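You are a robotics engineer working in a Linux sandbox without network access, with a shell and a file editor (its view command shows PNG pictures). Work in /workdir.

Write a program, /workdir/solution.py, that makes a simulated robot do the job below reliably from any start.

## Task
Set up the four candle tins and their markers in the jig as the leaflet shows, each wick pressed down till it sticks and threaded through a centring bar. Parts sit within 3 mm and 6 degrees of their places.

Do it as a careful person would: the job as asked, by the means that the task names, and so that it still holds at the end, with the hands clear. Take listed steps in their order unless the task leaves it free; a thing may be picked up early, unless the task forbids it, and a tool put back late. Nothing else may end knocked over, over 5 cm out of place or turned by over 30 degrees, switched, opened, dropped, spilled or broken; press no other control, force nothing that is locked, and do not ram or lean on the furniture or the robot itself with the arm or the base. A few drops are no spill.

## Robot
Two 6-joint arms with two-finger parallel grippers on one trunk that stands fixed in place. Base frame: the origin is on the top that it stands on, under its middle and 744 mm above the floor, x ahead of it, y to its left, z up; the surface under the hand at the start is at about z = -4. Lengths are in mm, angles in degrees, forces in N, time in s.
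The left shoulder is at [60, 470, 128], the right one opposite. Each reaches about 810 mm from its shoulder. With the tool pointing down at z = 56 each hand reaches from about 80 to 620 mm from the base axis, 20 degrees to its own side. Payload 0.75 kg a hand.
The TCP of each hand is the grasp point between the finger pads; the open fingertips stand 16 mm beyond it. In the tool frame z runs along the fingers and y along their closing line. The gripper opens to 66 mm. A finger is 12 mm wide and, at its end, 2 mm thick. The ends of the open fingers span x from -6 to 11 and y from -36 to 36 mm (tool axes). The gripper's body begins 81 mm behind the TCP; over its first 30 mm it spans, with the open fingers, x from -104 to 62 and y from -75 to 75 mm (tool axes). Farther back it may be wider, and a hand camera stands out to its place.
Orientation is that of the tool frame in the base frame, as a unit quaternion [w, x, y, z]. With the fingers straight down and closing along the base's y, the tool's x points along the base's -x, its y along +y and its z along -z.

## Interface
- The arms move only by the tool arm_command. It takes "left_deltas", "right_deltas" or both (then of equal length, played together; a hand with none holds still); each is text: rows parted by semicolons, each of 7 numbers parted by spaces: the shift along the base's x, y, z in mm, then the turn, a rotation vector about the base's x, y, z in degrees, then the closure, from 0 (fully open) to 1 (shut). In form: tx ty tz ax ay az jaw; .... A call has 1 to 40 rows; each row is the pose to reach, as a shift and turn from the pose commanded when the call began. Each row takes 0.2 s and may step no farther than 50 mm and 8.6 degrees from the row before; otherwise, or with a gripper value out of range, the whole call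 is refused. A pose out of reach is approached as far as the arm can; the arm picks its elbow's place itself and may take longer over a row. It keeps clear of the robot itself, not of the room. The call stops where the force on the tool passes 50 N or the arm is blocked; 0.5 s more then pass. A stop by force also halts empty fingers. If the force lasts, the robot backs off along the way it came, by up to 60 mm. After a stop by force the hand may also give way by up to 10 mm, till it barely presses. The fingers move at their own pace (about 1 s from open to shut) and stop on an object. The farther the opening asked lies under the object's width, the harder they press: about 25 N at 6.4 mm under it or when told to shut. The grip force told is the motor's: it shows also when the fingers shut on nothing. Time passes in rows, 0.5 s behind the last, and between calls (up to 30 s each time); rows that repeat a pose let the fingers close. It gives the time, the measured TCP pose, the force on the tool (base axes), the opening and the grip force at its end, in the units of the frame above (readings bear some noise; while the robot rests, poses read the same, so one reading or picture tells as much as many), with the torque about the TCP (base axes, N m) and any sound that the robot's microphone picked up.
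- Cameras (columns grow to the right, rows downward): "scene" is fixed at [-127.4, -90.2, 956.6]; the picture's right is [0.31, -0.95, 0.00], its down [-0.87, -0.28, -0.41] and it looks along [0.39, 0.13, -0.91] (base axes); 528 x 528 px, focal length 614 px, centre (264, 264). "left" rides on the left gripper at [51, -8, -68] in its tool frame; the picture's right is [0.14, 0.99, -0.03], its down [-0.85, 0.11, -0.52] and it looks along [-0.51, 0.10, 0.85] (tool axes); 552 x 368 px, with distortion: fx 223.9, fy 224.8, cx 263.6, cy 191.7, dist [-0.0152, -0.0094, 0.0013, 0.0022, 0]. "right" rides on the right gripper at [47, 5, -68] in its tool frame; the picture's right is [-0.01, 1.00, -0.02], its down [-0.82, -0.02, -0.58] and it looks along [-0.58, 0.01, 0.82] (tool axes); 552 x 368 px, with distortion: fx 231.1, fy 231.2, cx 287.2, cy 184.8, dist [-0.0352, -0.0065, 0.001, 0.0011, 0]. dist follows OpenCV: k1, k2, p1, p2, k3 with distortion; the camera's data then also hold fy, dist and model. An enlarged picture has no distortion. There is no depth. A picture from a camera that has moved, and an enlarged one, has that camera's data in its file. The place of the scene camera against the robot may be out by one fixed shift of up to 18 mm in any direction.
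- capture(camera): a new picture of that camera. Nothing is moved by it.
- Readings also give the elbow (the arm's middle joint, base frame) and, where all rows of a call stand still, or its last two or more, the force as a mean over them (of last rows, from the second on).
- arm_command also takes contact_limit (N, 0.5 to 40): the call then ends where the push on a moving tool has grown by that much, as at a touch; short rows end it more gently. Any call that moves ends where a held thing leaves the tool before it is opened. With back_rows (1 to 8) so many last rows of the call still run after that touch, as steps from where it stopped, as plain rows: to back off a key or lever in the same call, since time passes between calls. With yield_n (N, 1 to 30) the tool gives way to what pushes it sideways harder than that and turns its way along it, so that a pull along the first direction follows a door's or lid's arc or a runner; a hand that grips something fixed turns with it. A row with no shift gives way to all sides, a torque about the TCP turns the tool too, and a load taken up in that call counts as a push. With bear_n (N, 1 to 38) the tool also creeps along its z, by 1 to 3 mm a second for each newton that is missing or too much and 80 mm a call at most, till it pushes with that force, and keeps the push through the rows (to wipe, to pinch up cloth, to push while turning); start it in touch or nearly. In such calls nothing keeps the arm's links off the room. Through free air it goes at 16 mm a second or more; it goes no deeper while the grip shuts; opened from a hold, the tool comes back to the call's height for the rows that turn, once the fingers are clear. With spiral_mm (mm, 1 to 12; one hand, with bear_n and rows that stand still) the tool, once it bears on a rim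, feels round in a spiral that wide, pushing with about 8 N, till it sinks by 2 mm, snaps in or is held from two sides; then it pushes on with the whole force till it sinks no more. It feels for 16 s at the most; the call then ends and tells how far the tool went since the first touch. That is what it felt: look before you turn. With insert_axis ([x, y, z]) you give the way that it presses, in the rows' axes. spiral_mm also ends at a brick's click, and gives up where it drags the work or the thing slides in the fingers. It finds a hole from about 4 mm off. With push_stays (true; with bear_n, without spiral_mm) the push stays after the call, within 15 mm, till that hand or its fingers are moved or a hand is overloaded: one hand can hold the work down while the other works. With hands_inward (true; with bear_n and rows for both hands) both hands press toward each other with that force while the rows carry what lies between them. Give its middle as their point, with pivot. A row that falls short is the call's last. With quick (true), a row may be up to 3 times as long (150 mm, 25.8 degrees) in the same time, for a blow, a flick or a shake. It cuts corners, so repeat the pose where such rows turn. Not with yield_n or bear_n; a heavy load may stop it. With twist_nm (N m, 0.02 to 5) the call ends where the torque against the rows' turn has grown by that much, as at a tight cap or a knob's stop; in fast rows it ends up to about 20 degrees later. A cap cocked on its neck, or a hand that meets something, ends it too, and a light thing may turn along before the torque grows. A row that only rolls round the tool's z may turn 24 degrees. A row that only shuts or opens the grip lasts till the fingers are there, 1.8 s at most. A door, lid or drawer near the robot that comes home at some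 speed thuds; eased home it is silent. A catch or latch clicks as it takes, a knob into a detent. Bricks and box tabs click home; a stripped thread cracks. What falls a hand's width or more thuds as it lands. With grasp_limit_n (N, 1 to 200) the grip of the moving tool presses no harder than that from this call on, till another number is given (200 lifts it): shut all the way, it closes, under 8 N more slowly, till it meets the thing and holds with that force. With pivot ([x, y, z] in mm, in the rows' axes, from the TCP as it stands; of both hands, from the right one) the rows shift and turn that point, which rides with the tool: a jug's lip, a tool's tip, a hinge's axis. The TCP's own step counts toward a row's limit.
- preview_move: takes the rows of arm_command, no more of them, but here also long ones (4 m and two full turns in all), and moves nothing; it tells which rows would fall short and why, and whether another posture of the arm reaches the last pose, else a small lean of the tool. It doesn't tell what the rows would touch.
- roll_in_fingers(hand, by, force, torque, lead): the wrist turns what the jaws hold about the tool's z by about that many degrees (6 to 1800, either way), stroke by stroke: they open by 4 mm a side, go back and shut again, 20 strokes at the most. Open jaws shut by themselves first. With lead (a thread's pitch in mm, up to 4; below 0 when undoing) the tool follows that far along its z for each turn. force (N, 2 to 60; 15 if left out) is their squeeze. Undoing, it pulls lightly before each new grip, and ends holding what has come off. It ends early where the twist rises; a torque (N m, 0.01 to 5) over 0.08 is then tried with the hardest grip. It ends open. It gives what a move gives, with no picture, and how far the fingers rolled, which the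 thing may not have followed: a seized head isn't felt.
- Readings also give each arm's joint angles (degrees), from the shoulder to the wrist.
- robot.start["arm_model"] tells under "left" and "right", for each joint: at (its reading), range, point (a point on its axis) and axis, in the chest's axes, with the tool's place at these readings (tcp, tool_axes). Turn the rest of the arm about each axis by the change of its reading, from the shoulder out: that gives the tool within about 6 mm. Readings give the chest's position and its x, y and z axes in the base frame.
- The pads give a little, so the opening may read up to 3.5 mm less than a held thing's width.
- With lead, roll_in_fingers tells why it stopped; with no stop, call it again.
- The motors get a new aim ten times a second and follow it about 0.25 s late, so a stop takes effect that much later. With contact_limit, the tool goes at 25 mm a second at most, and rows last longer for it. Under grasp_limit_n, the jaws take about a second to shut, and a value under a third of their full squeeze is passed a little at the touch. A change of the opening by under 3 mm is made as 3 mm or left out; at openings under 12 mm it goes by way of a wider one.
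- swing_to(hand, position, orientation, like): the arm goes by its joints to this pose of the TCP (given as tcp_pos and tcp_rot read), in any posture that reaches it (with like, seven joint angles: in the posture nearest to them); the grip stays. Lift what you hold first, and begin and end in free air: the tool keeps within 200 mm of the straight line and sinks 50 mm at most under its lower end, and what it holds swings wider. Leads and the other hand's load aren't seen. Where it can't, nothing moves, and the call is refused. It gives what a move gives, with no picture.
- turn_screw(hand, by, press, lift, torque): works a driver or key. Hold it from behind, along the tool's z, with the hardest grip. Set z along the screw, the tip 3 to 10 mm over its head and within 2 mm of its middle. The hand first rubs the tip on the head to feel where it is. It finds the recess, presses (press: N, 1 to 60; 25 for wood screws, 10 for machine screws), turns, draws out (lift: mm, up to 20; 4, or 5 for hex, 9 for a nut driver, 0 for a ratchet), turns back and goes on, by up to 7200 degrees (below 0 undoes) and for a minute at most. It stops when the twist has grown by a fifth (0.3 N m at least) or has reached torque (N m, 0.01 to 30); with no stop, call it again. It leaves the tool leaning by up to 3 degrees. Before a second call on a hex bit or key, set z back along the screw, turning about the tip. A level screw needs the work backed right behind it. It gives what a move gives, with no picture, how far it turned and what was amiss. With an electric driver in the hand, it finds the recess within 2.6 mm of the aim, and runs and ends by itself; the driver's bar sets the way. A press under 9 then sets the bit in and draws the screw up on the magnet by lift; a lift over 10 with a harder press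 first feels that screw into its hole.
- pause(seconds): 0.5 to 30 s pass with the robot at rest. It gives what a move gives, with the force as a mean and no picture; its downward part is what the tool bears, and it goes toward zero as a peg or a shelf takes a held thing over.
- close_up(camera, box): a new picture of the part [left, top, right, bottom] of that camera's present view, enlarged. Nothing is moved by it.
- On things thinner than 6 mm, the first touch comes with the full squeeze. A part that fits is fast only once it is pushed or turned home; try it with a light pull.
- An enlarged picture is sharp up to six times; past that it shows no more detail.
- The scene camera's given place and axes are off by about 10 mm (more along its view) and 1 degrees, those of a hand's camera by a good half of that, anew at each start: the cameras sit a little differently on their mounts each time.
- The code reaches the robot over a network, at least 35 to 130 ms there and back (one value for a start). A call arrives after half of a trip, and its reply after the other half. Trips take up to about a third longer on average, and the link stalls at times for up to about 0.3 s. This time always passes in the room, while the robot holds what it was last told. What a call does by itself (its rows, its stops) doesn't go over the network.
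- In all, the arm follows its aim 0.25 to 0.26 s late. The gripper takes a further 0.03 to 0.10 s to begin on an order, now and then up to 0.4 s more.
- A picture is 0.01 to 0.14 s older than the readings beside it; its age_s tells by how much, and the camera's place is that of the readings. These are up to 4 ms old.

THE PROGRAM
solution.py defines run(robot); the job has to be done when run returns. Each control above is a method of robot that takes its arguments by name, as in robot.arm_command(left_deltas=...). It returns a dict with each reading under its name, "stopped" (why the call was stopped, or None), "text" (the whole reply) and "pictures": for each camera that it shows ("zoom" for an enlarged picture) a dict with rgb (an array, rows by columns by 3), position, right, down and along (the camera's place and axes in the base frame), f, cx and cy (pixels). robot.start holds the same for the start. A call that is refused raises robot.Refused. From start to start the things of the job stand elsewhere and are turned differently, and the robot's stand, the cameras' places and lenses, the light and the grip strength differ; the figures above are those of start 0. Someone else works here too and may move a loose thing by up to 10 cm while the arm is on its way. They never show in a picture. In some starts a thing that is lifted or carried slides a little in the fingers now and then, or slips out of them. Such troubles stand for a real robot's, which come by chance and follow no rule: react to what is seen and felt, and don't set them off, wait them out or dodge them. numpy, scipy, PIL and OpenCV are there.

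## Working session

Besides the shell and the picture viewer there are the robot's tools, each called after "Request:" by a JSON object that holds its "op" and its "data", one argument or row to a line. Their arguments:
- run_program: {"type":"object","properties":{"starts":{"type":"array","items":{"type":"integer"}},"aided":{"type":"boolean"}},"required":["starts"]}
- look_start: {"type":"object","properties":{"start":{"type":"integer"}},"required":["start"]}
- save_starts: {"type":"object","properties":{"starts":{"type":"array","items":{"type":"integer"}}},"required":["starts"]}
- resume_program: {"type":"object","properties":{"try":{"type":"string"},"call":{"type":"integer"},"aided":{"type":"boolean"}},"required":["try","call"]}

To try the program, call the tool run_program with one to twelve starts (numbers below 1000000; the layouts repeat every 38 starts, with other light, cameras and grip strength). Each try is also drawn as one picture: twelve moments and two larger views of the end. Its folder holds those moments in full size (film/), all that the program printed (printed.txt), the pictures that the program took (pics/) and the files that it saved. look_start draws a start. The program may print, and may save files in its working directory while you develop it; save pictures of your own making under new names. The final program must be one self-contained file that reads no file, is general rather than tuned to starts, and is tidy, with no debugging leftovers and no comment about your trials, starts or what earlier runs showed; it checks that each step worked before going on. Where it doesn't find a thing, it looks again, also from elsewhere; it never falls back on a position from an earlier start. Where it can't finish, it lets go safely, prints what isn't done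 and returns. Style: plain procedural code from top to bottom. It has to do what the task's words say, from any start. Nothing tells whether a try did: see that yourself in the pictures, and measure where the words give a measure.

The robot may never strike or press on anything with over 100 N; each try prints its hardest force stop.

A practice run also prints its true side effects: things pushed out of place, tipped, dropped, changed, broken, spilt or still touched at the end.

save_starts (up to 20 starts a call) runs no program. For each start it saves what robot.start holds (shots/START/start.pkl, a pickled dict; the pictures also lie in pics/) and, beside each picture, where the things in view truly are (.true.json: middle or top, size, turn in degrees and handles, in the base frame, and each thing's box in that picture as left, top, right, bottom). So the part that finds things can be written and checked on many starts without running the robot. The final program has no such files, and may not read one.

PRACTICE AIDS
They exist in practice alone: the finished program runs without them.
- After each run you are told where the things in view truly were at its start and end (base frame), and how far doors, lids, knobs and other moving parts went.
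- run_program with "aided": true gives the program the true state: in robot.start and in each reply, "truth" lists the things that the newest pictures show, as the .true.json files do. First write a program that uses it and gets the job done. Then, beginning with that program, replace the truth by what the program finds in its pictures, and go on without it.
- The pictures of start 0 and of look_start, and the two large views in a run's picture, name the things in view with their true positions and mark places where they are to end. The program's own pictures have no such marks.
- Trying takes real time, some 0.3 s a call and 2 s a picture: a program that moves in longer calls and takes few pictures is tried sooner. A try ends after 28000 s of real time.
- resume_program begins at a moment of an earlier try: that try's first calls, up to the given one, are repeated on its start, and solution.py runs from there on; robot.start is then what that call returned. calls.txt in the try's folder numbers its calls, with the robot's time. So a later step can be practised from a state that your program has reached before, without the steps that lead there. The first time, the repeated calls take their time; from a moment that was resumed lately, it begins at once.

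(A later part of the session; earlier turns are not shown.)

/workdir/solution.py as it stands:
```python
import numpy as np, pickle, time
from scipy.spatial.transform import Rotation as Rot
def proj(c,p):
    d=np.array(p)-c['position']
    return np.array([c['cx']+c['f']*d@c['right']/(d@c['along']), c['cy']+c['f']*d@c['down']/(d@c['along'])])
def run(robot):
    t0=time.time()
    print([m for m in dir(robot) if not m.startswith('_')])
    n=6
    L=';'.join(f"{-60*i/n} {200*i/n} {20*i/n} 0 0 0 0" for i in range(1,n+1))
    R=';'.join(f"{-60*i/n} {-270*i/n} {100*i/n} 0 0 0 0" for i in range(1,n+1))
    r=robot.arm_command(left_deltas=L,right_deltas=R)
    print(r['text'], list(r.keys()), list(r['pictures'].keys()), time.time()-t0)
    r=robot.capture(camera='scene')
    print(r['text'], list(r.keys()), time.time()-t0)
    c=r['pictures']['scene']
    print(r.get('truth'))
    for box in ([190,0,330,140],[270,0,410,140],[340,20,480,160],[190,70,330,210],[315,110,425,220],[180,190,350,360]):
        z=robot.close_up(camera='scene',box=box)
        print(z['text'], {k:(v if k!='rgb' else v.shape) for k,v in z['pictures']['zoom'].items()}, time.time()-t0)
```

Request:
{"op": "run_program", "data": {
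  "starts": [0],
  "aided": true
}}

```text
start 0: the program ran to its end; ended at 3 s after 8 calls; force stops 0; side effects: none; picture: runs/003_start0/film.png
truly, at the start (base frame, mm): wicking jig middle [282.0, 65.0, 10.0], turned -100.0 degrees; black candle tin middle [303.0, 380.0, 33.0], turned -113.0 degrees; black candle tin middle [375.0, 253.0, 33.0], turned 78.0 degrees; gold candle tin middle [406.0, 302.0, 33.0], turned -116.0 degrees; gold candle tin middle [416.0, 375.0, 33.0], turned 153.0 degrees; centring bar middle [121.0, -168.0, 4.0], turned -103.0 degrees; centring bar middle [264.0, -286.0, 9.0], turned -110.0 degrees; centring bar middle [285.0, -205.0, 20.0], turned 139.0 degrees; centring bar middle [393.0, -208.0, 20.0], turned -53.0 degrees; purple scent marker middle [156.0, 286.0, 13.0], turned 91.0 degrees; yellow scent marker middle [184.0, 333.0, 13.0], turned -113.0 degrees; tabbed wick middle [251.0, -98.0, 46.0], turned -113.0 degrees; tabbed wick middle [302.0, -119.0, 46.0], turned 135.0 degrees; tabbed wick middle [354.0, -140.0, 46.0], turned 139.0 degrees; tabbed wick middle [406.0, -161.0, 46.0], turned -12.0 degrees; wick board middle [306.0, -183.0, 5.0], turned -112.0 degrees
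truly, at the end (base frame, mm): wicking jig middle [282.0, 65.0, 10.0], turned -100.0 degrees; black candle tin middle [303.0, 380.0, 33.0], turned -113.0 degrees; black candle tin middle [375.0, 253.0, 33.0], turned 78.0 degrees; gold candle tin middle [406.0, 302.0, 33.0], turned -116.0 degrees; gold candle tin middle [416.0, 375.0, 33.0], turned 153.0 degrees; centring bar middle [121.0, -168.0, 4.0], turned -103.0 degrees; centring bar middle [264.0, -286.0, 9.0], turned -110.0 degrees; centring bar middle [285.0, -205.0, 20.0], turned 139.0 degrees; centring bar middle [393.0, -208.0, 20.0], turned -53.0 degrees; purple scent marker middle [156.0, 286.0, 13.0], turned 91.0 degrees; yellow scent marker middle [184.0, 333.0, 13.0], turned -113.0 degrees; tabbed wick middle [251.0, -98.0, 46.0], turned -113.0 degrees; tabbed wick middle [302.0, -119.0, 46.0], turned 135.0 degrees; tabbed wick middle [354.0, -140.0, 46.0], turned 139.0 degrees; tabbed wick middle [406.0, -161.0, 46.0], turned -12.0 degrees; tin board middle [329.0, 312.0, 5.0], turned -93.0 degrees
10.0, 81.0]}, {'name': 'tabbed wick', 'centre': [302.0, -119.0, 46.0], 'size': [14.0, 14.0, 71.0], 'yaw': 135.0, 'tilt': 0, 'foot_top_z': [10.0, 81.0]}, {'name': 'tabbed wick', 'centre': [354.0, -140.0, 46.0], 'size': [14.0, 14.0, 71.0], 'yaw': 139.0, 'tilt': 0, 'foot_top_z': [10.0, 81.0]}, {'name': 'tabbed wick', 'centre': [406.0, -161.0, 46.0], 'size': [14.0, 14.0, 71.0], 'yaw': -12.0, 'tilt': 0, 'foot_top_z': [10.0, 81.0]}, {'name': 'tin board', 'centre': [329.0, 312.0, 5.0], 'size': [177.0, 233.0, 17.0], 'yaw': -93.0, 'tilt': 0, 'foot_top_z': [-4.0, 13.0]}]
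3.77 times; it has an f, cx and cy of its own {'position': array([-127.4,  -90.2,  956.6]), 'right': array([ 0.3112, -0.9503,  0.    ]), 'down': array([-0.8672, -0.284 , -0.409 ]), 'along': array([ 0.3887,  0.1273, -0.9125]), 'f': 2317.3, 'cx': 279.1, 'cy': 995.7, 'age_s': 0.034, 'rgb': (528, 528, 3)} 1.6867425441741943
3.77 times; it has an f, cx and cy of its own {'position': array([-127.4,  -90.2,  956.6]), 'right': array([ 0.3112, -0.9503,  0.    ]), 'down': array([-0.8672, -0.284 , -0.409 ]), 'along': array([ 0.3887,  0.1273, -0.9125]), 'f': 2317.3, 'cx': -22.6, 'cy': 995.7, 'age_s': 0.051, 'rgb': (528, 528, 3)} 2.0483903884887695
3.77 times; it has an f, cx and cy of its own {'position': array([-127.4,  -90.2,  956.6]), 'right': array([ 0.3112, -0.9503,  0.    ]), 'down': array([-0.8672, -0.284 , -0.409 ]), 'along': array([ 0.3887,  0.1273, -0.9125]), 'f': 2317.3, 'cx': -286.6, 'cy': 920.2, 'age_s': 0.027, 'rgb': (528, 528, 3)} 2.3809735774993896
3.77 times; it has an f, cx and cy of its own {'position': array([-127.4,  -90.2,  956.6]), 'right': array([ 0.3112, -0.9503,  0.    ]), 'down': array([-0.8672, -0.284 , -0.409 ]), 'along': array([ 0.3887,  0.1273, -0.9125]), 'f': 2317.3, 'cx': 279.1, 'cy': 731.7, 'age_s': 0.037, 'rgb': (528, 528, 3)} 2.719050407409668
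4.80 times; it has an f, cx and cy of its own {'position': array([-127.4,  -90.2,  956.6]), 'right': array([ 0.3112, -0.9503,  0.    ]), 'down': array([-0.8672, -0.284 , -0.409 ]), 'along': array([ 0.3887,  0.1273, -0.9125]), 'f': 2949.2, 'cx': -244.8, 'cy': 739.2, 'age_s': 0.037, 'rgb': (528, 528, 3)} 3.0319337844848633
3.11 times; it has an f, cx and cy of its own {'position': array([-127.4,  -90.2,  956.6]), 'right': array([ 0.3112, -0.9503,  0.    ]), 'down': array([-0.8672, -0.284 , -0.409 ]), 'along': array([ 0.3887,  0.1273, -0.9125]), 'f': 1908.3, 'cx': 260.9, 'cy': 229.8, 'age_s': 0.027, 'rgb': (528, 528, 3)} 3.378286361694336
```

```bash
cd /workdir; ls -R runs/003_start0; cut -c1-600 runs/003_start0/printed.txt | head -40; cat runs/003_start0/calls.txt | cut -c1-200
cat > mont.py <<'E'
import sys
from PIL import Image, ImageDraw
def mont(files,out,cols=3,scale=1.0,label=True):
    ims=[Image.open(f).convert('RGB') for f in files]
    w=max(i.width for i in ims); h=max(i.height for i in ims)
    w=int(w*scale);h=int(h*scale)
    rows=(len(ims)+cols-1)//cols
    M=Image.new('RGB',(w*cols,h*rows))
    for k,i in enumerate(ims):
        if scale!=1: i=i.resize((int(i.width*scale),int(i.height*scale)),Image.LANCZOS)
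        if label:
            d=ImageDraw.Draw(i); t='/'.join(files[k].split('/')[-3:]).replace('pics/','').replace('.png','')
            d.rectangle((0,0,6*len(t)+4,12),fill=(0,0,0)); d.text((2,0),t,fill=(255,255,0))
        M.paste(i,(w*(k%cols),h*(k//cols)))
    M.save(out)
if __name__=='__main__':
    mont(sys.argv[3:],'/tmp/m.png',int(sys.argv[1]),float(sys.argv[2]))
E
python3 mont.py 3 1 runs/003_start0/pics/*zoom*.png
```

```text
runs/003_start0:
calls.txt
film
film.png
pics
printed.txt
solution.py

runs/003_start0/film:
00_0s.png
01_0s.png
02_0s.png
03_2s.png
04_2s.png
05_2s.png
06_2s.png
07_2s.png
08_2s.png
09_3s.png
10_3s.png
11_3s.png

runs/003_start0/pics:
000_left.json
000_left.png
000_right.json
000_right.png
000_scene.json
000_scene.png
002_scene.json
002_scene.png
003_zoom.json
003_zoom.png
004_zoom.json
004_zoom.png
005_zoom.json
005_zoom.png
006_zoom.json
006_zoom.png
007_zoom.json
007_zoom.png
008_zoom.json
008_zoom.png
['Refused', 'start']
clock: 1.8
left_tcp_pos: [235.7, 396.5, 326.0]
left_tcp_rot: [-0.003, 0.0, 1.0, 0.003]
left_wrist_force: [4.4, -2.0, 5.0]
left_wrist_torque: [-0.07, -0.06, 0.06]
left_width: 66.0
left_finger_force: 0.0
left_joint angles: [22.8, -28.1, 0.0, 97.6, -0.1, 111.0, 22.7]
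left_elbow: [-21.8, 504.0, 421.1]
right_tcp_pos: [279.3, -357.8, 317.4]
right_tcp_rot: [-0.007, -0.004, 1.0, -0.001]
right_wrist_force: [5.4, 3.9, 5.9]
right_wrist_torque: [0.06, -0.04, -0.09]
right_width: 66.0
right_finger_force: 0.0
right_joint angles: [26.9, -18.5, 0.0, 91.9, 0.2, 107.4, 26.5]
right_elbow: [26.2, -487.1, 430.9]
left joints allow a turn about the tool's z of: [190.0, -150.0]
right joints allow a turn about the tool's z of: [140.0, -200.0]
chest position: [0.0, -0.0, 128.0]
chest axes: [[1.0, 0.0, 0.0], [0.0, 1.0, 0.0], [0.0, 0.0, 1.0]] ['stopped', 'text', 'clock', 'left_tcp_pos', 'left_tcp_rot', 'left_wrist_force', 'left_wrist_torque', 'left_width', 'left_finger_force', 'left_joint angles', 'left_elbow', 'right_tcp_pos', 'right_tcp_rot', 'right_wrist_force', 'right_wrist_torque', 'right_width', 'right_finger_force', 'right_joint angles', 'right_elbow', "left joints allow a turn about the tool's z of", "right joints allow a turn about the tool's z of", 'chest position', 'chest axes', 'truth', 'pictures'] [] 0.8792190551757812
taken ['stopped', 'text', 'taken', 'truth', 'pictures'] 1.335352897644043
[{'name': 'wicking jig', 'centre': [282.0, 65.0, 10.0], 'size': [214.0, 158.0, 28.0], 'yaw': -100.0, 'tilt': 0, 'foot_top_z': [-4.0, 24.0]}, {'name': 'black candle tin', 'centre': [303.0, 380.0, 33.0], 'size': [51.0, 51.0, 39.0], 'yaw': -113.0, 'tilt': 0, 'foot_top_z': [13.0, 52.0]}, {'name': 'black candle tin', 'centre': [375.0, 253.0, 33.0], 'size': [51.0, 51.0, 39.0], 'yaw': 78.0, 'tilt': 0, 'foot_top_z': [13.0, 52.0]}, {'name': 'gold candle tin', 'centre': [406.0, 302.0, 33.0], 'size': [51.0, 51.0, 39.0], 'yaw': -116.0, 'tilt': 0, 'foot_top_z': [13.0, 52.0]}, {'name': 'gold candle tin', 'c
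3.77 times; it has an f, cx and cy of its own {'position': array([-127.4,  -90.2,  956.6]), 'right': array([ 0.3112, -0.9503,  0.    ]), 'down': array([-0.8672, -0.284 , -0.409 ]), 'along': array([ 0.3887,  0.1273, -0.9125]), 'f': 2317.3, 'cx': 279.1, 'cy': 995.7, 'age_s': 0.034, 'rgb': (528, 528, 3)} 1.6867425441741943
3.77 times; it has an f, cx and cy of its own {'position': array([-127.4,  -90.2,  956.6]), 'right': array([ 0.3112, -0.9503,  0.    ]), 'down': array([-0.8672, -0.284 , -0.409 ]), 'along': array([ 0.3887,  0.1273, -0.9125]), 'f': 2317.3, 'cx': -22.6, 'cy': 995.7, 'age_s': 0.051, 'rgb': (528, 528, 3)} 2.0483903884887695
3.77 times; it has an f, cx and cy of its own {'position': array([-127.4,  -90.2,  956.6]), 'right': array([ 0.3112, -0.9503,  0.    ]), 'down': array([-0.8672, -0.284 , -0.409 ]), 'along': array([ 0.3887,  0.1273, -0.9125]), 'f': 2317.3, 'cx': -286.6, 'cy': 920.2, 'age_s': 0.027, 'rgb': (528, 528, 3)} 2.3809735774993896
3.77 times; it has an f, cx and cy of its own {'position': array([-127.4,  -90.2,  956.6]), 'right': array([ 0.3112, -0.9503,  0.    ]), 'down': array([-0.8672, -0.284 , -0.409 ]), 'along': array([ 0.3887,  0.1273, -0.9125]), 'f': 2317.3, 'cx': 279.1, 'cy': 731.7, 'age_s': 0.037, 'rgb': (528, 528, 3)} 2.719050407409668
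4.80 times; it has an f, cx and cy of its own {'position': array([-127.4,  -90.2,  956.6]), 'right': array([ 0.3112, -0.9503,  0.    ]), 'down': array([-0.8672, -0.284 , -0.409 ]), 'along': array([ 0.3887,  0.1273, -0.9125]), 'f': 2949.2, 'cx': -244.8, 'cy': 739.2, 'age_s': 0.037, 'rgb': (528, 528, 3)} 3.0319337844848633
3.11 times; it has an f, cx and cy of its own {'position': array([-127.4,  -90.2,  956.6]), 'right': array([ 0.3112, -0.9503,  0.    ]), 'down': array([-0.8672, -0.284 , -0.409 ]), 'along': array([ 0.3887,  0.1273, -0.9125]), 'f': 1908.3, 'cx': 260.9, 'cy': 229.8, 'age_s': 0.027, 'rgb': (528, 528, 3)} 3.378286361694336
1 1.8 s arm_command
2 1.9 s capture
3 2.0 s close_up
4 2.1 s close_up
5 2.2 s close_up
6 2.3 s close_up
7 2.4 s close_up
8 2.5 s close_up
```

View /tmp/m.png

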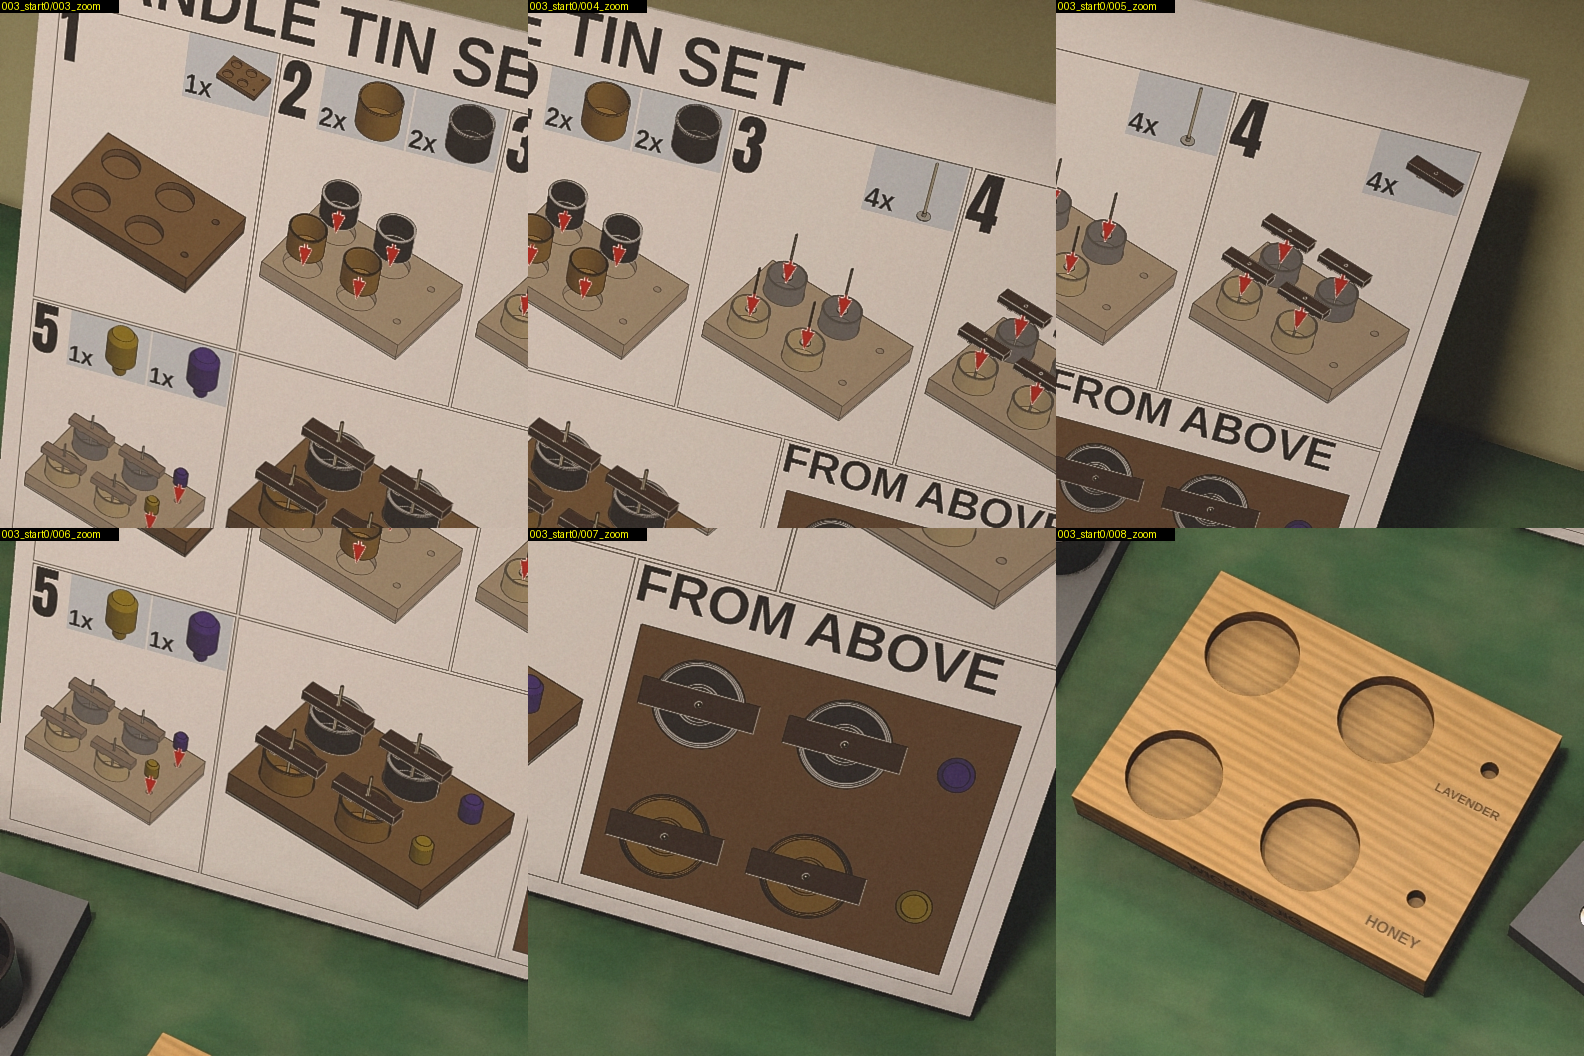

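```bash
cd /workdir; mkdir -p dev; cat > dev/base0.py <<'E'
import numpy as np, pickle, time
from scipy.spatial.transform import Rotation as Rot
DOWN=np.diag([-1.,1,-1])
S={}
LOG=[]
def proj(c,p):
    d=np.array(p)-c['position']
    return np.array([c['cx']+c['f']*d@c['right']/(d@c['along']), c['cy']+c['f']*d@c['down']/(d@c['along'])])
def pose(h):
    r=S['r']; q=r[h+'_tcp_rot']
    return np.array(r[h+'_tcp_pos']), Rot.from_quat([q[1],q[2],q[3],q[0]]).as_matrix()
def rv(v): return Rot.from_rotvec(np.radians(v)).as_matrix()
def ori(yaw=0,pitch=0,roll=0):
    return rv([0,0,yaw])@rv([0,pitch,0])@rv([roll,0,0])@DOWN
def init(robot):
    S['robot']=robot; S['r']=robot.start; S['jaw']={'left':0,'right':0}
def cmd(h,rows,**k):
    t=';'.join(' '.join(f'{v:.3f}' for v in r) for r in rows)
    S['r']=S['robot'].arm_command(**{h+'_deltas':t},**k)
    LOG.append(('move',h,np.array(rows),{a:b for a,b in S['r'].items() if a!='pictures'}))
    if S['r']['stopped']: print('STOP',S['r']['stopped'])
    return S['r']
def go(h,p,R,jaw=None,step=30,hold=1,**k):
    if jaw is not None: S['jaw'][h]=jaw
    p0,R0=pose(h); d=np.array(p)-p0; w=np.degrees(Rot.from_matrix(R@R0.T).as_rotvec())
    n=int(max(1,np.ceil(np.linalg.norm(d)/step),np.ceil(np.linalg.norm(w)/8)))
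    rows=[[*(d*min(i,n)/n),*(w*min(i,n)/n),S['jaw'][h]] for i in range(1,n+1+hold)]
    return cmd(h,rows,**k)
def snap(h):
    r=S['robot'].capture(camera=h); c=r['pictures'][h]
    LOG.append(('pic',h,c,{a:b for a,b in S['r'].items() if a!='pictures'},r.get('truth')))
    return c
def zoom(h,box):
    r=S['robot'].close_up(camera=h,box=[int(v) for v in box]); c=r['pictures']['zoom']
    LOG.append(('zoom',h,c,{a:b for a,b in S['r'].items() if a!='pictures'},r.get('truth')))
    return c
def zoom_at(h,c,p,half):
    u=proj(c,p); H,W=c['rgb'].shape[:2]
    u=np.clip(u,half,[W-half,H-half])
    return zoom(h,[u[0]-half,u[1]-half,u[0]+half,u[1]+half])
def save(): pickle.dump((S['robot'].start,LOG),open('log.pkl','wb'))
E
cat dev/base0.py - > solution.py <<'E'
def look(h,target,R,dist,half,ang=20):
    a=np.radians(ang)
    cam=np.array([49,0,-68.]); ray=np.array([-np.sin(a),0,np.cos(a)])
    p=np.array(target)-R@(cam+ray*dist)
    p0,_=pose(h)
    go(h,[p0[0],p0[1],max(p0[2],160)],pose(h)[1])
    go(h,[p[0],p[1],max(p[2],160)],R)
    go(h,p,R); print(p.round(1),pose(h)[0])
    c=snap(h); z=zoom_at(h,c,target,half); print(z['rgb'].shape,z['f'])
def run(robot):
    init(robot)
    T=robot.start['truth']
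    look('right',[414,17,3],ori(80,0),150,75)
    look('right',[414,17,3],ori(0,-15),150,75)
    look('right',[379,-255,4],ori(-30,-15),170,70)
    look('right',[379,-255,4],ori(110,-15),200,60)
    look('right',[239,-44,3],ori(0,-25),150,75)
    w=[t for t in T if t['name']=='tabbed wick'][0]['centre']
    look('right',w,ori(0,-30),170,70)
    z=zoom('right',[0,0,552,368]); print(z['rgb'].shape,z['f'])
    z=zoom('right',[100,100,400,200]); print(z['rgb'].shape,z['f'])
    look('left',[337,325,32],ori(0,0),150,70)
    look('left',[415,349,32],ori(0,20),150,70)
    look('left',[329,452,32],ori(0,-20),170,70)
    look('left',[199,357,13],ori(-40,-20),150,50)
    save()
E
```

```text
(no output)
```

Request:
{"op": "run_program", "data": {
  "starts": [1],
  "aided": true
}}

```text
start 1: the program ran to its end; ended at 52 s after 52 calls; force stops 0; side effects: none; picture: runs/004_start1/film.png
truly, at the start (base frame, mm): wicking jig middle [275.0, 138.0, 10.0], turned -4.0 degrees; black candle tin middle [464.0, 471.0, 32.0], turned 42.0 degrees; black candle tin middle [337.0, 325.0, 32.0], turned 154.0 degrees; gold candle tin middle [329.0, 452.0, 32.0], turned 2.0 degrees; gold candle tin middle [415.0, 349.0, 32.0], turned -79.0 degrees; centring bar middle [239.0, -44.0, 3.0], turned 88.0 degrees; centring bar middle [379.0, -255.0, 4.0], turned 45.0 degrees; centring bar middle [414.0, 17.0, 3.0], turned -10.0 degrees; centring bar middle [492.0, -237.0, 3.0], turned 74.0 degrees; purple scent marker middle [199.0, 357.0, 13.0], turned -78.0 degrees; yellow scent marker middle [151.0, 363.0, 13.0], turned 26.0 degrees; tabbed wick middle [282.0, -69.0, 46.0], turned -64.0 degrees; tabbed wick middle [338.0, -71.0, 46.0], turned 85.0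 degrees; tabbed wick middle [394.0, -72.0, 46.0], turned 41.0 degrees; tabbed wick middle [450.0, -73.0, 46.0], turned -47.0 degrees; wick board middle [365.0, -129.0, 4.0], turned -91.0 degrees
truly, at the end (base frame, mm): wicking jig middle [275.0, 138.0, 10.0], turned -4.0 degrees; black candle tin middle [464.0, 471.0, 32.0], turned 42.0 degrees; black candle tin middle [337.0, 325.0, 32.0], turned 154.0 degrees; gold candle tin middle [329.0, 452.0, 32.0], turned 2.0 degrees; gold candle tin middle [415.0, 349.0, 32.0], turned -79.0 degrees; centring bar middle [239.0, -44.0, 3.0], turned 88.0 degrees; centring bar middle [379.0, -255.0, 4.0], turned 45.0 degrees; centring bar middle [414.0, 17.0, 3.0], turned -10.0 degrees; centring bar middle [492.0, -237.0, 3.0], turned 74.0 degrees; purple scent marker middle [199.0, 357.0, 13.0], turned -78.0 degrees; yellow scent marker middle [151.0, 363.0, 13.0], turned 26.0 degrees; tabbed wick middle [282.0, -69.0, 46.0], turned -64.0 degrees; tabbed wick middle [338.0, -71.0, 46.0], turned 85.0 degrees; tabbed wick middle [394.0, -72.0, 46.0], turned 41.0 degrees; tabbed wick middle [450.0, -73.0, 46.0], turned -47.0 degrees; wick board middle [365.0, -129.0, 4.0], turned -91.0 degrees
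[413.6  14.7  76. ] [379.6   4.1 118.1]
(372, 552, 3) 473.6
[392.9  17.   72.9] [392.2  15.   60.5]
(372, 552, 3) 474.7
[ 350.8 -238.7   90.3] [ 349.  -239.7   97.7]
(372, 552, 3) 507.7
[ 396.  -301.8  114.8] [ 398.2 -301.4  118.7]
(372, 552, 3) 593.4
[206.1 -44.   68.1] [208.9 -42.   72.2]
(372, 552, 3) 473.6
[228.2 -69.  120.9] [227.3 -71.3 129.5]
(372, 552, 3) 507.7
(372, 552, 3) 192.9
(372, 552, 3) 350.9
[334.7 325.  105. ] [334.9 325.9 105.6]
(372, 552, 3) 505.0
[437.8 349.  101.3] [441.2 346.2 105.8]
(372, 552, 3) 505.0
[289.  452.  115.1] [287.2 453.2 115.4]
(372, 552, 3) 505.0
[178.2 374.4  80.8] [175.  374.6  81. ]
(372, 552, 3) 709.2
```

```bash
cd /workdir; ls runs/004_start1; python3 mont.py 3 1 runs/004_start1/pics/*zoom*.png; cp /tmp/m.png /tmp/m1.png;  python3 mont.py 3 1 $(ls runs/004_start1/pics/*_{left,right}.png | grep -v 000_ | head -9)
```

```text
calls.txt
film
film.png
log.pkl
pics
printed.txt
solution.py
```

View /tmp/m1.png

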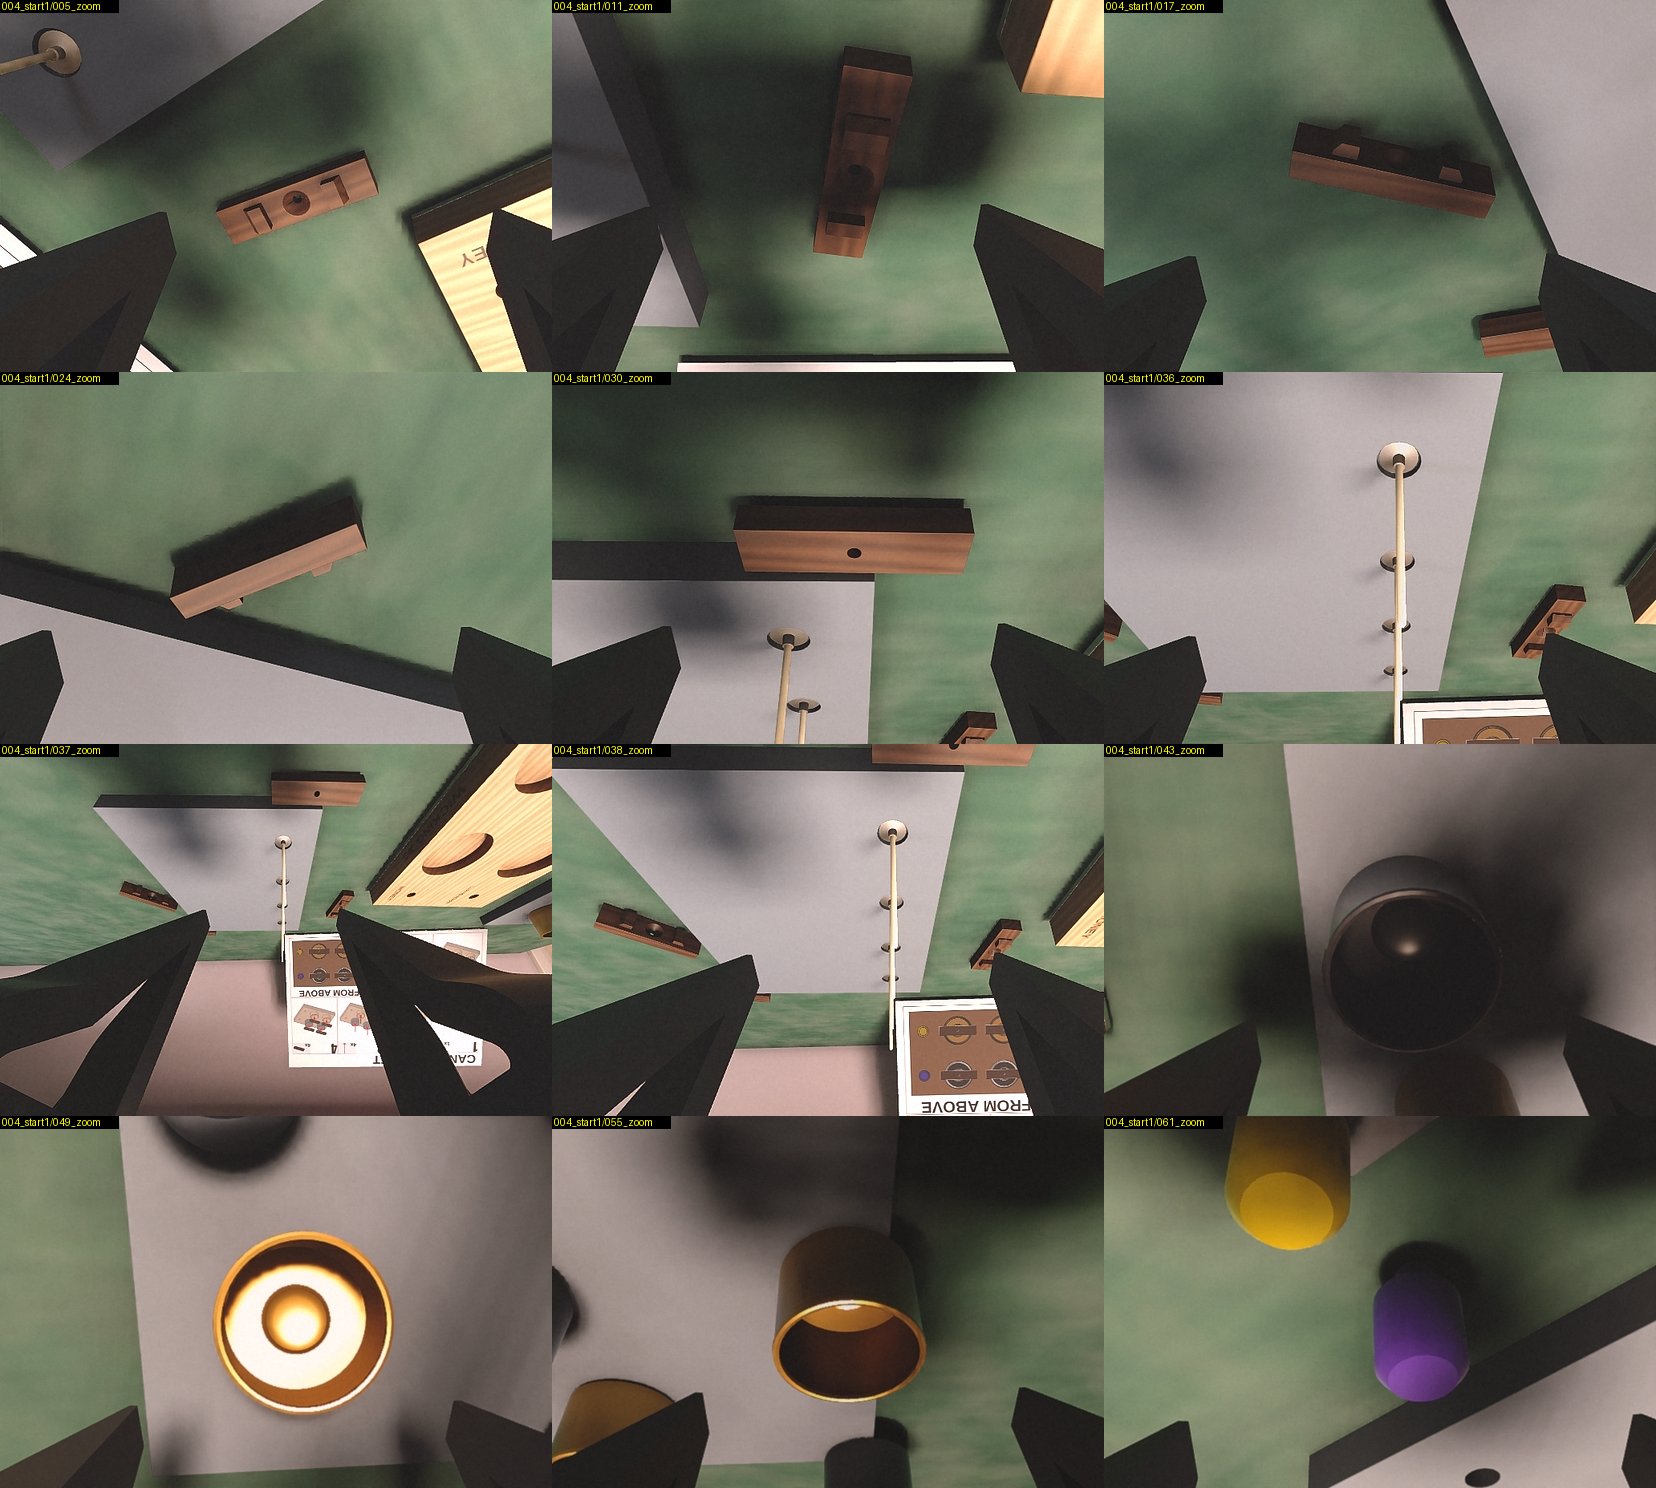

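View /tmp/m.png

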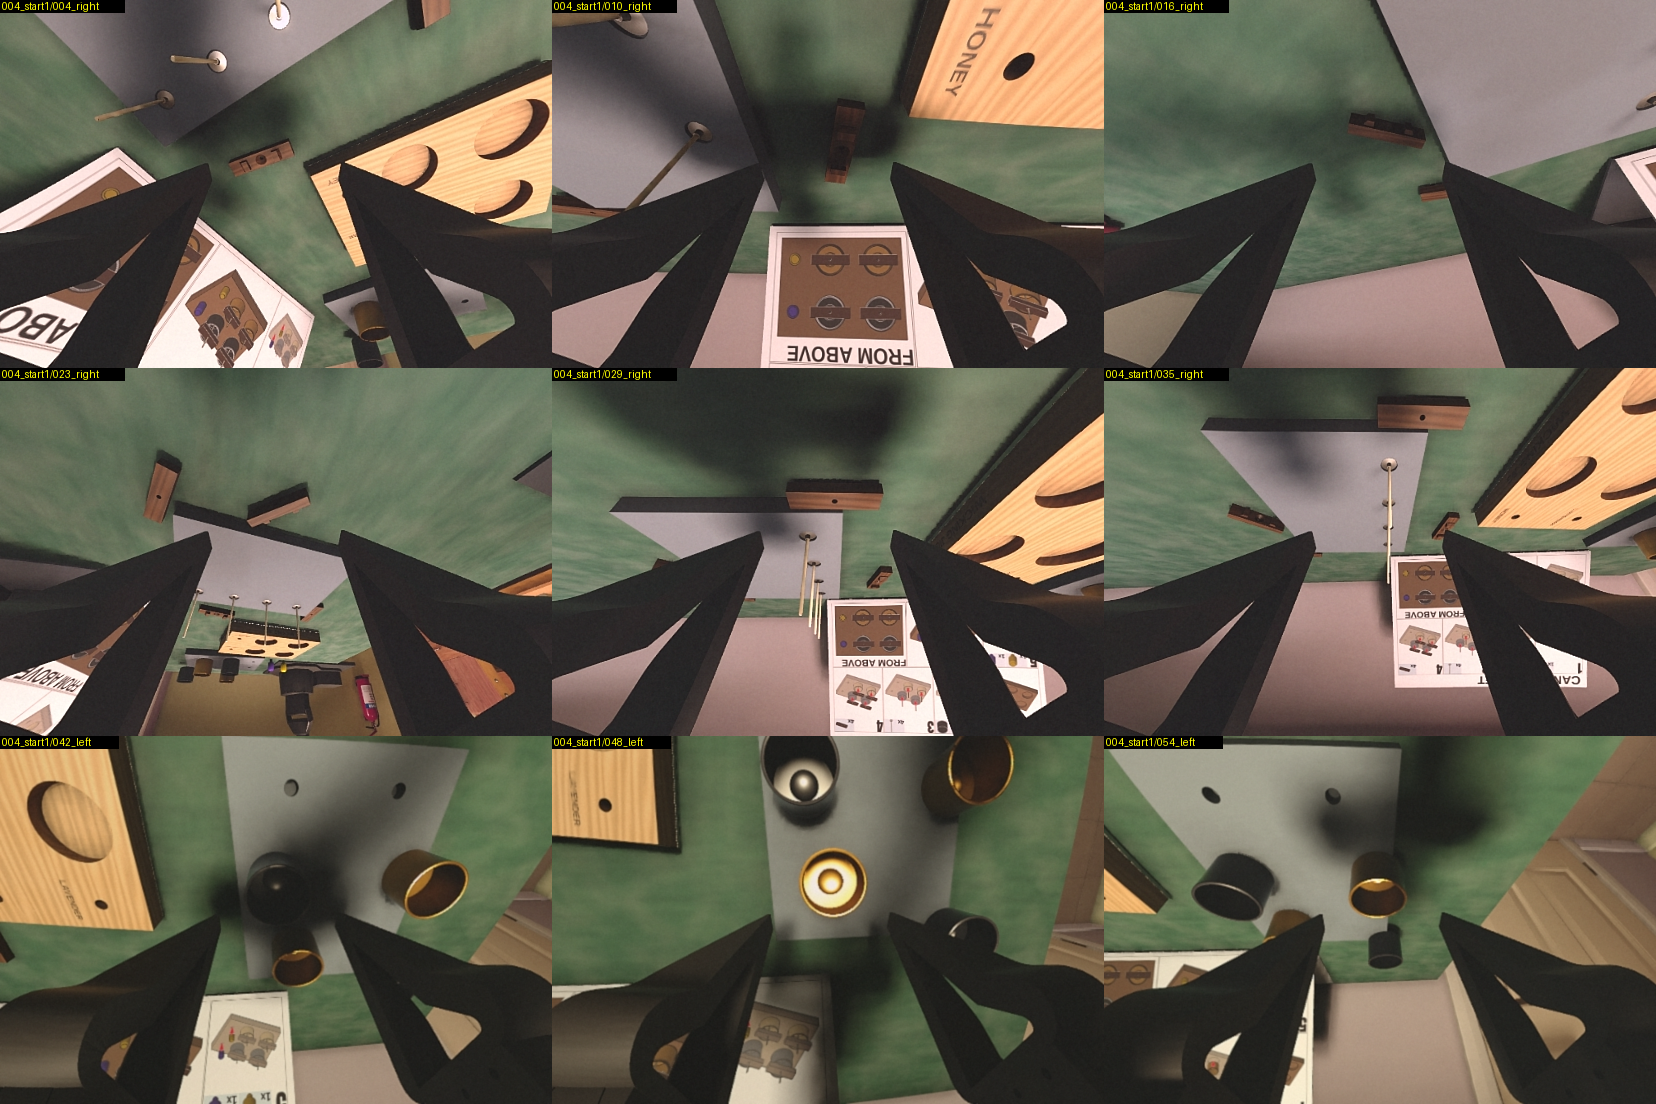

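```bash
cd /workdir; cat > /tmp/a.py <<'E'
import pickle, numpy as np, cv2
st,L=pickle.load(open('runs/004_start1/log.pkl','rb'))
for e in L[:6]:
    if e[0]=='move': print(e[2][-1].round(1),len(e[2]), '\n   ', ' | '.join(l for l in e[3]['text'].split('\n') if not l.startswith(('left','chest'))))
print({k:v for k,v in L[3][2].items() if k!='rgb'})
print({k:v for k,v in L[4][2].items() if k!='rgb'})
for e in L:
    if e[0]=='zoom' and e[2]['f']<400: print({k:v for k,v in e[2].items() if k!='rgb'})
im=cv2.imread('runs/003_start0/pics/008_zoom.png')
src=np.float32([[165,43],[506.5,208],[371,455],[16,268]])
dst=np.float32([[0,0],[230,0],[230,170],[0,170]])*5+25
H=cv2.getPerspectiveTransform(src,dst)
w=cv2.warpPerspective(im,H,(1200,900))
for x in range(-115,116,5):
    cv2.line(w,(600+x*5,440),(600+x*5,460 if x%10 else 470),(255,0,0),1)
    if x%10==0: cv2.putText(w,str(x),(590+x*5,485),0,0.4,(255,0,0))
for y in range(-85,86,5):
    cv2.line(w,(440,450+y*5),(460 if y%10 else 470,450+y*5),(255,0,0),1)
    if y%10==0: cv2.putText(w,str(-y),(472,454+y*5),0,0.4,(255,0,0))
cv2.imwrite('/tmp/m.png',w)
E
python3 /tmp/a.py
```

```text
[0. 0. 0. 0. 0. 0. 0.] 2 
    clock: 1.0 | right_tcp_pos: [287.3, -5.5, 211.7] | right_tcp_rot: [-0.006, -0.004, 1.0, -0.009] | right_wrist_force: [5.2, 10.3, 6.0] | right_mean force: [4.34, 8.57, 4.18] | right_wrist_torque: [-0.13, 0.02, -0.06] | right_width: 66.0 | right_finger_force: 0.0 | right_joint angles: [63.8, 38.6, 0.0, 34.7, 0.2, 107.8, 63.3] | right_elbow: [162.8, -260.0, 325.0] | right joints allow a turn about the tool's z of: [110.0, -230.0]
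[ 1.263e+02  2.020e+01 -5.170e+01  1.300e+00  1.000e-01  7.950e+01
  0.000e+00] 11 
    clock: 2.4 | right_tcp_pos: [324.9, -1.3, 197.7] | right_tcp_rot: [-0.009, -0.217, 0.976, -0.004] | right_wrist_force: [-4.8, -7.3, -2.1] | right_wrist_torque: [0.12, -0.07, -0.08] | right_width: 66.0 | right_finger_force: 0.1 | right_joint angles: [60.4, 50.1, 0.0, 15.7, 0.5, 115.3, 35.4] | right_elbow: [193.0, -237.0, 275.0] | right hand out of reach, approached as far as the arm can: row 4 (row 4: the arm is stretched; short by 12.0 mm and 7.0 degrees) | right joints allow a turn about the tool's z of: [140.0, -210.0]
[  88.7   16.  -121.7    1.1   -0.5   54.9    0. ] 8 
    clock: 4.0 | right_tcp_pos: [379.6, 4.1, 118.1] | right_tcp_rot: [-0.01, -0.504, 0.864, 0.003] | right_wrist_force: [-5.4, -7.1, 0.7] | right_wrist_torque: [-0.06, -0.04, -0.11] | right_width: 66.0 | right_finger_force: 0.0 | right_joint angles: [55.7, 58.4, 0.0, 15.5, 0.9, 107.0, -4.5] | right_elbow: [222.0, -233.1, 234.9] | right hand out of reach, approached as far as the arm can: row 5 (row 5: the arm is stretched; short by 11.0 mm and 4.0 degrees) | right joints allow a turn about the tool's z of: [180.0, -170.0]
[ 0.   0.  41.9  0.   0.   0.   0. ] 3 
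    clock: 5.0 | right_tcp_pos: [379.8, 4.4, 119.2] | right_tcp_rot: [-0.009, -0.504, 0.864, 0.004] | right_wrist_force: [-1.6, -1.7, -0.6] | right_wrist_torque: [-0.02, -0.08, -0.09] | right_width: 66.0 | right_finger_force: 0.1 | right_joint angles: [55.7, 59.0, 0.0, 14.1, 0.9, 107.7, -4.6] | right_elbow: [221.9, -231.9, 231.0] | right hand out of reach, approached as far as the arm can: row 1 (row 1: the arm is stretched; short by 18.0 mm and 0.0 degrees) | right joints allow a turn about the tool's z of: [180.0, -170.0]
{'position': array([348. , -37.9, 183. ]), 'right': array([-0.8666,  0.4985,  0.0183]), 'down': array([0.4334, 0.7341, 0.5227]), 'along': array([ 0.2471,  0.461 , -0.8523]), 'f': 193.1, 'cx': 286.3, 'cy': 178.4, 'fy': 193.1, 'dist': array([-0.0318,  0.0193,  0.0011, -0.0003,  0.    ]), 'model': 'radial', 'age_s': 0.102}
{'position': array([348. , -37.9, 183.1]), 'right': array([-0.8667,  0.4984,  0.0184]), 'down': array([0.4333, 0.7341, 0.5228]), 'along': array([ 0.2471,  0.4612, -0.8522]), 'f': 473.6, 'cx': 358.8, 'cy': 249.7, 'age_s': 0.112}
{'position': array([149.6, -64.3, 157.8]), 'right': array([0.0027, 0.9997, 0.0249]), 'down': array([ 0.4573, -0.0234,  0.8891]), 'along': array([ 0.8893,  0.009 , -0.4571]), 'f': 192.9, 'cx': 284.2, 'cy': 181.1, 'age_s': 0.116}
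{'position': array([149.6, -64.3, 157.8]), 'right': array([0.0027, 0.9997, 0.0249]), 'down': array([ 0.4573, -0.0234,  0.8891]), 'along': array([ 0.8893,  0.009 , -0.4571]), 'f': 350.9, 'cx': 342.6, 'cy': 238.7, 'age_s': 0.126}
```

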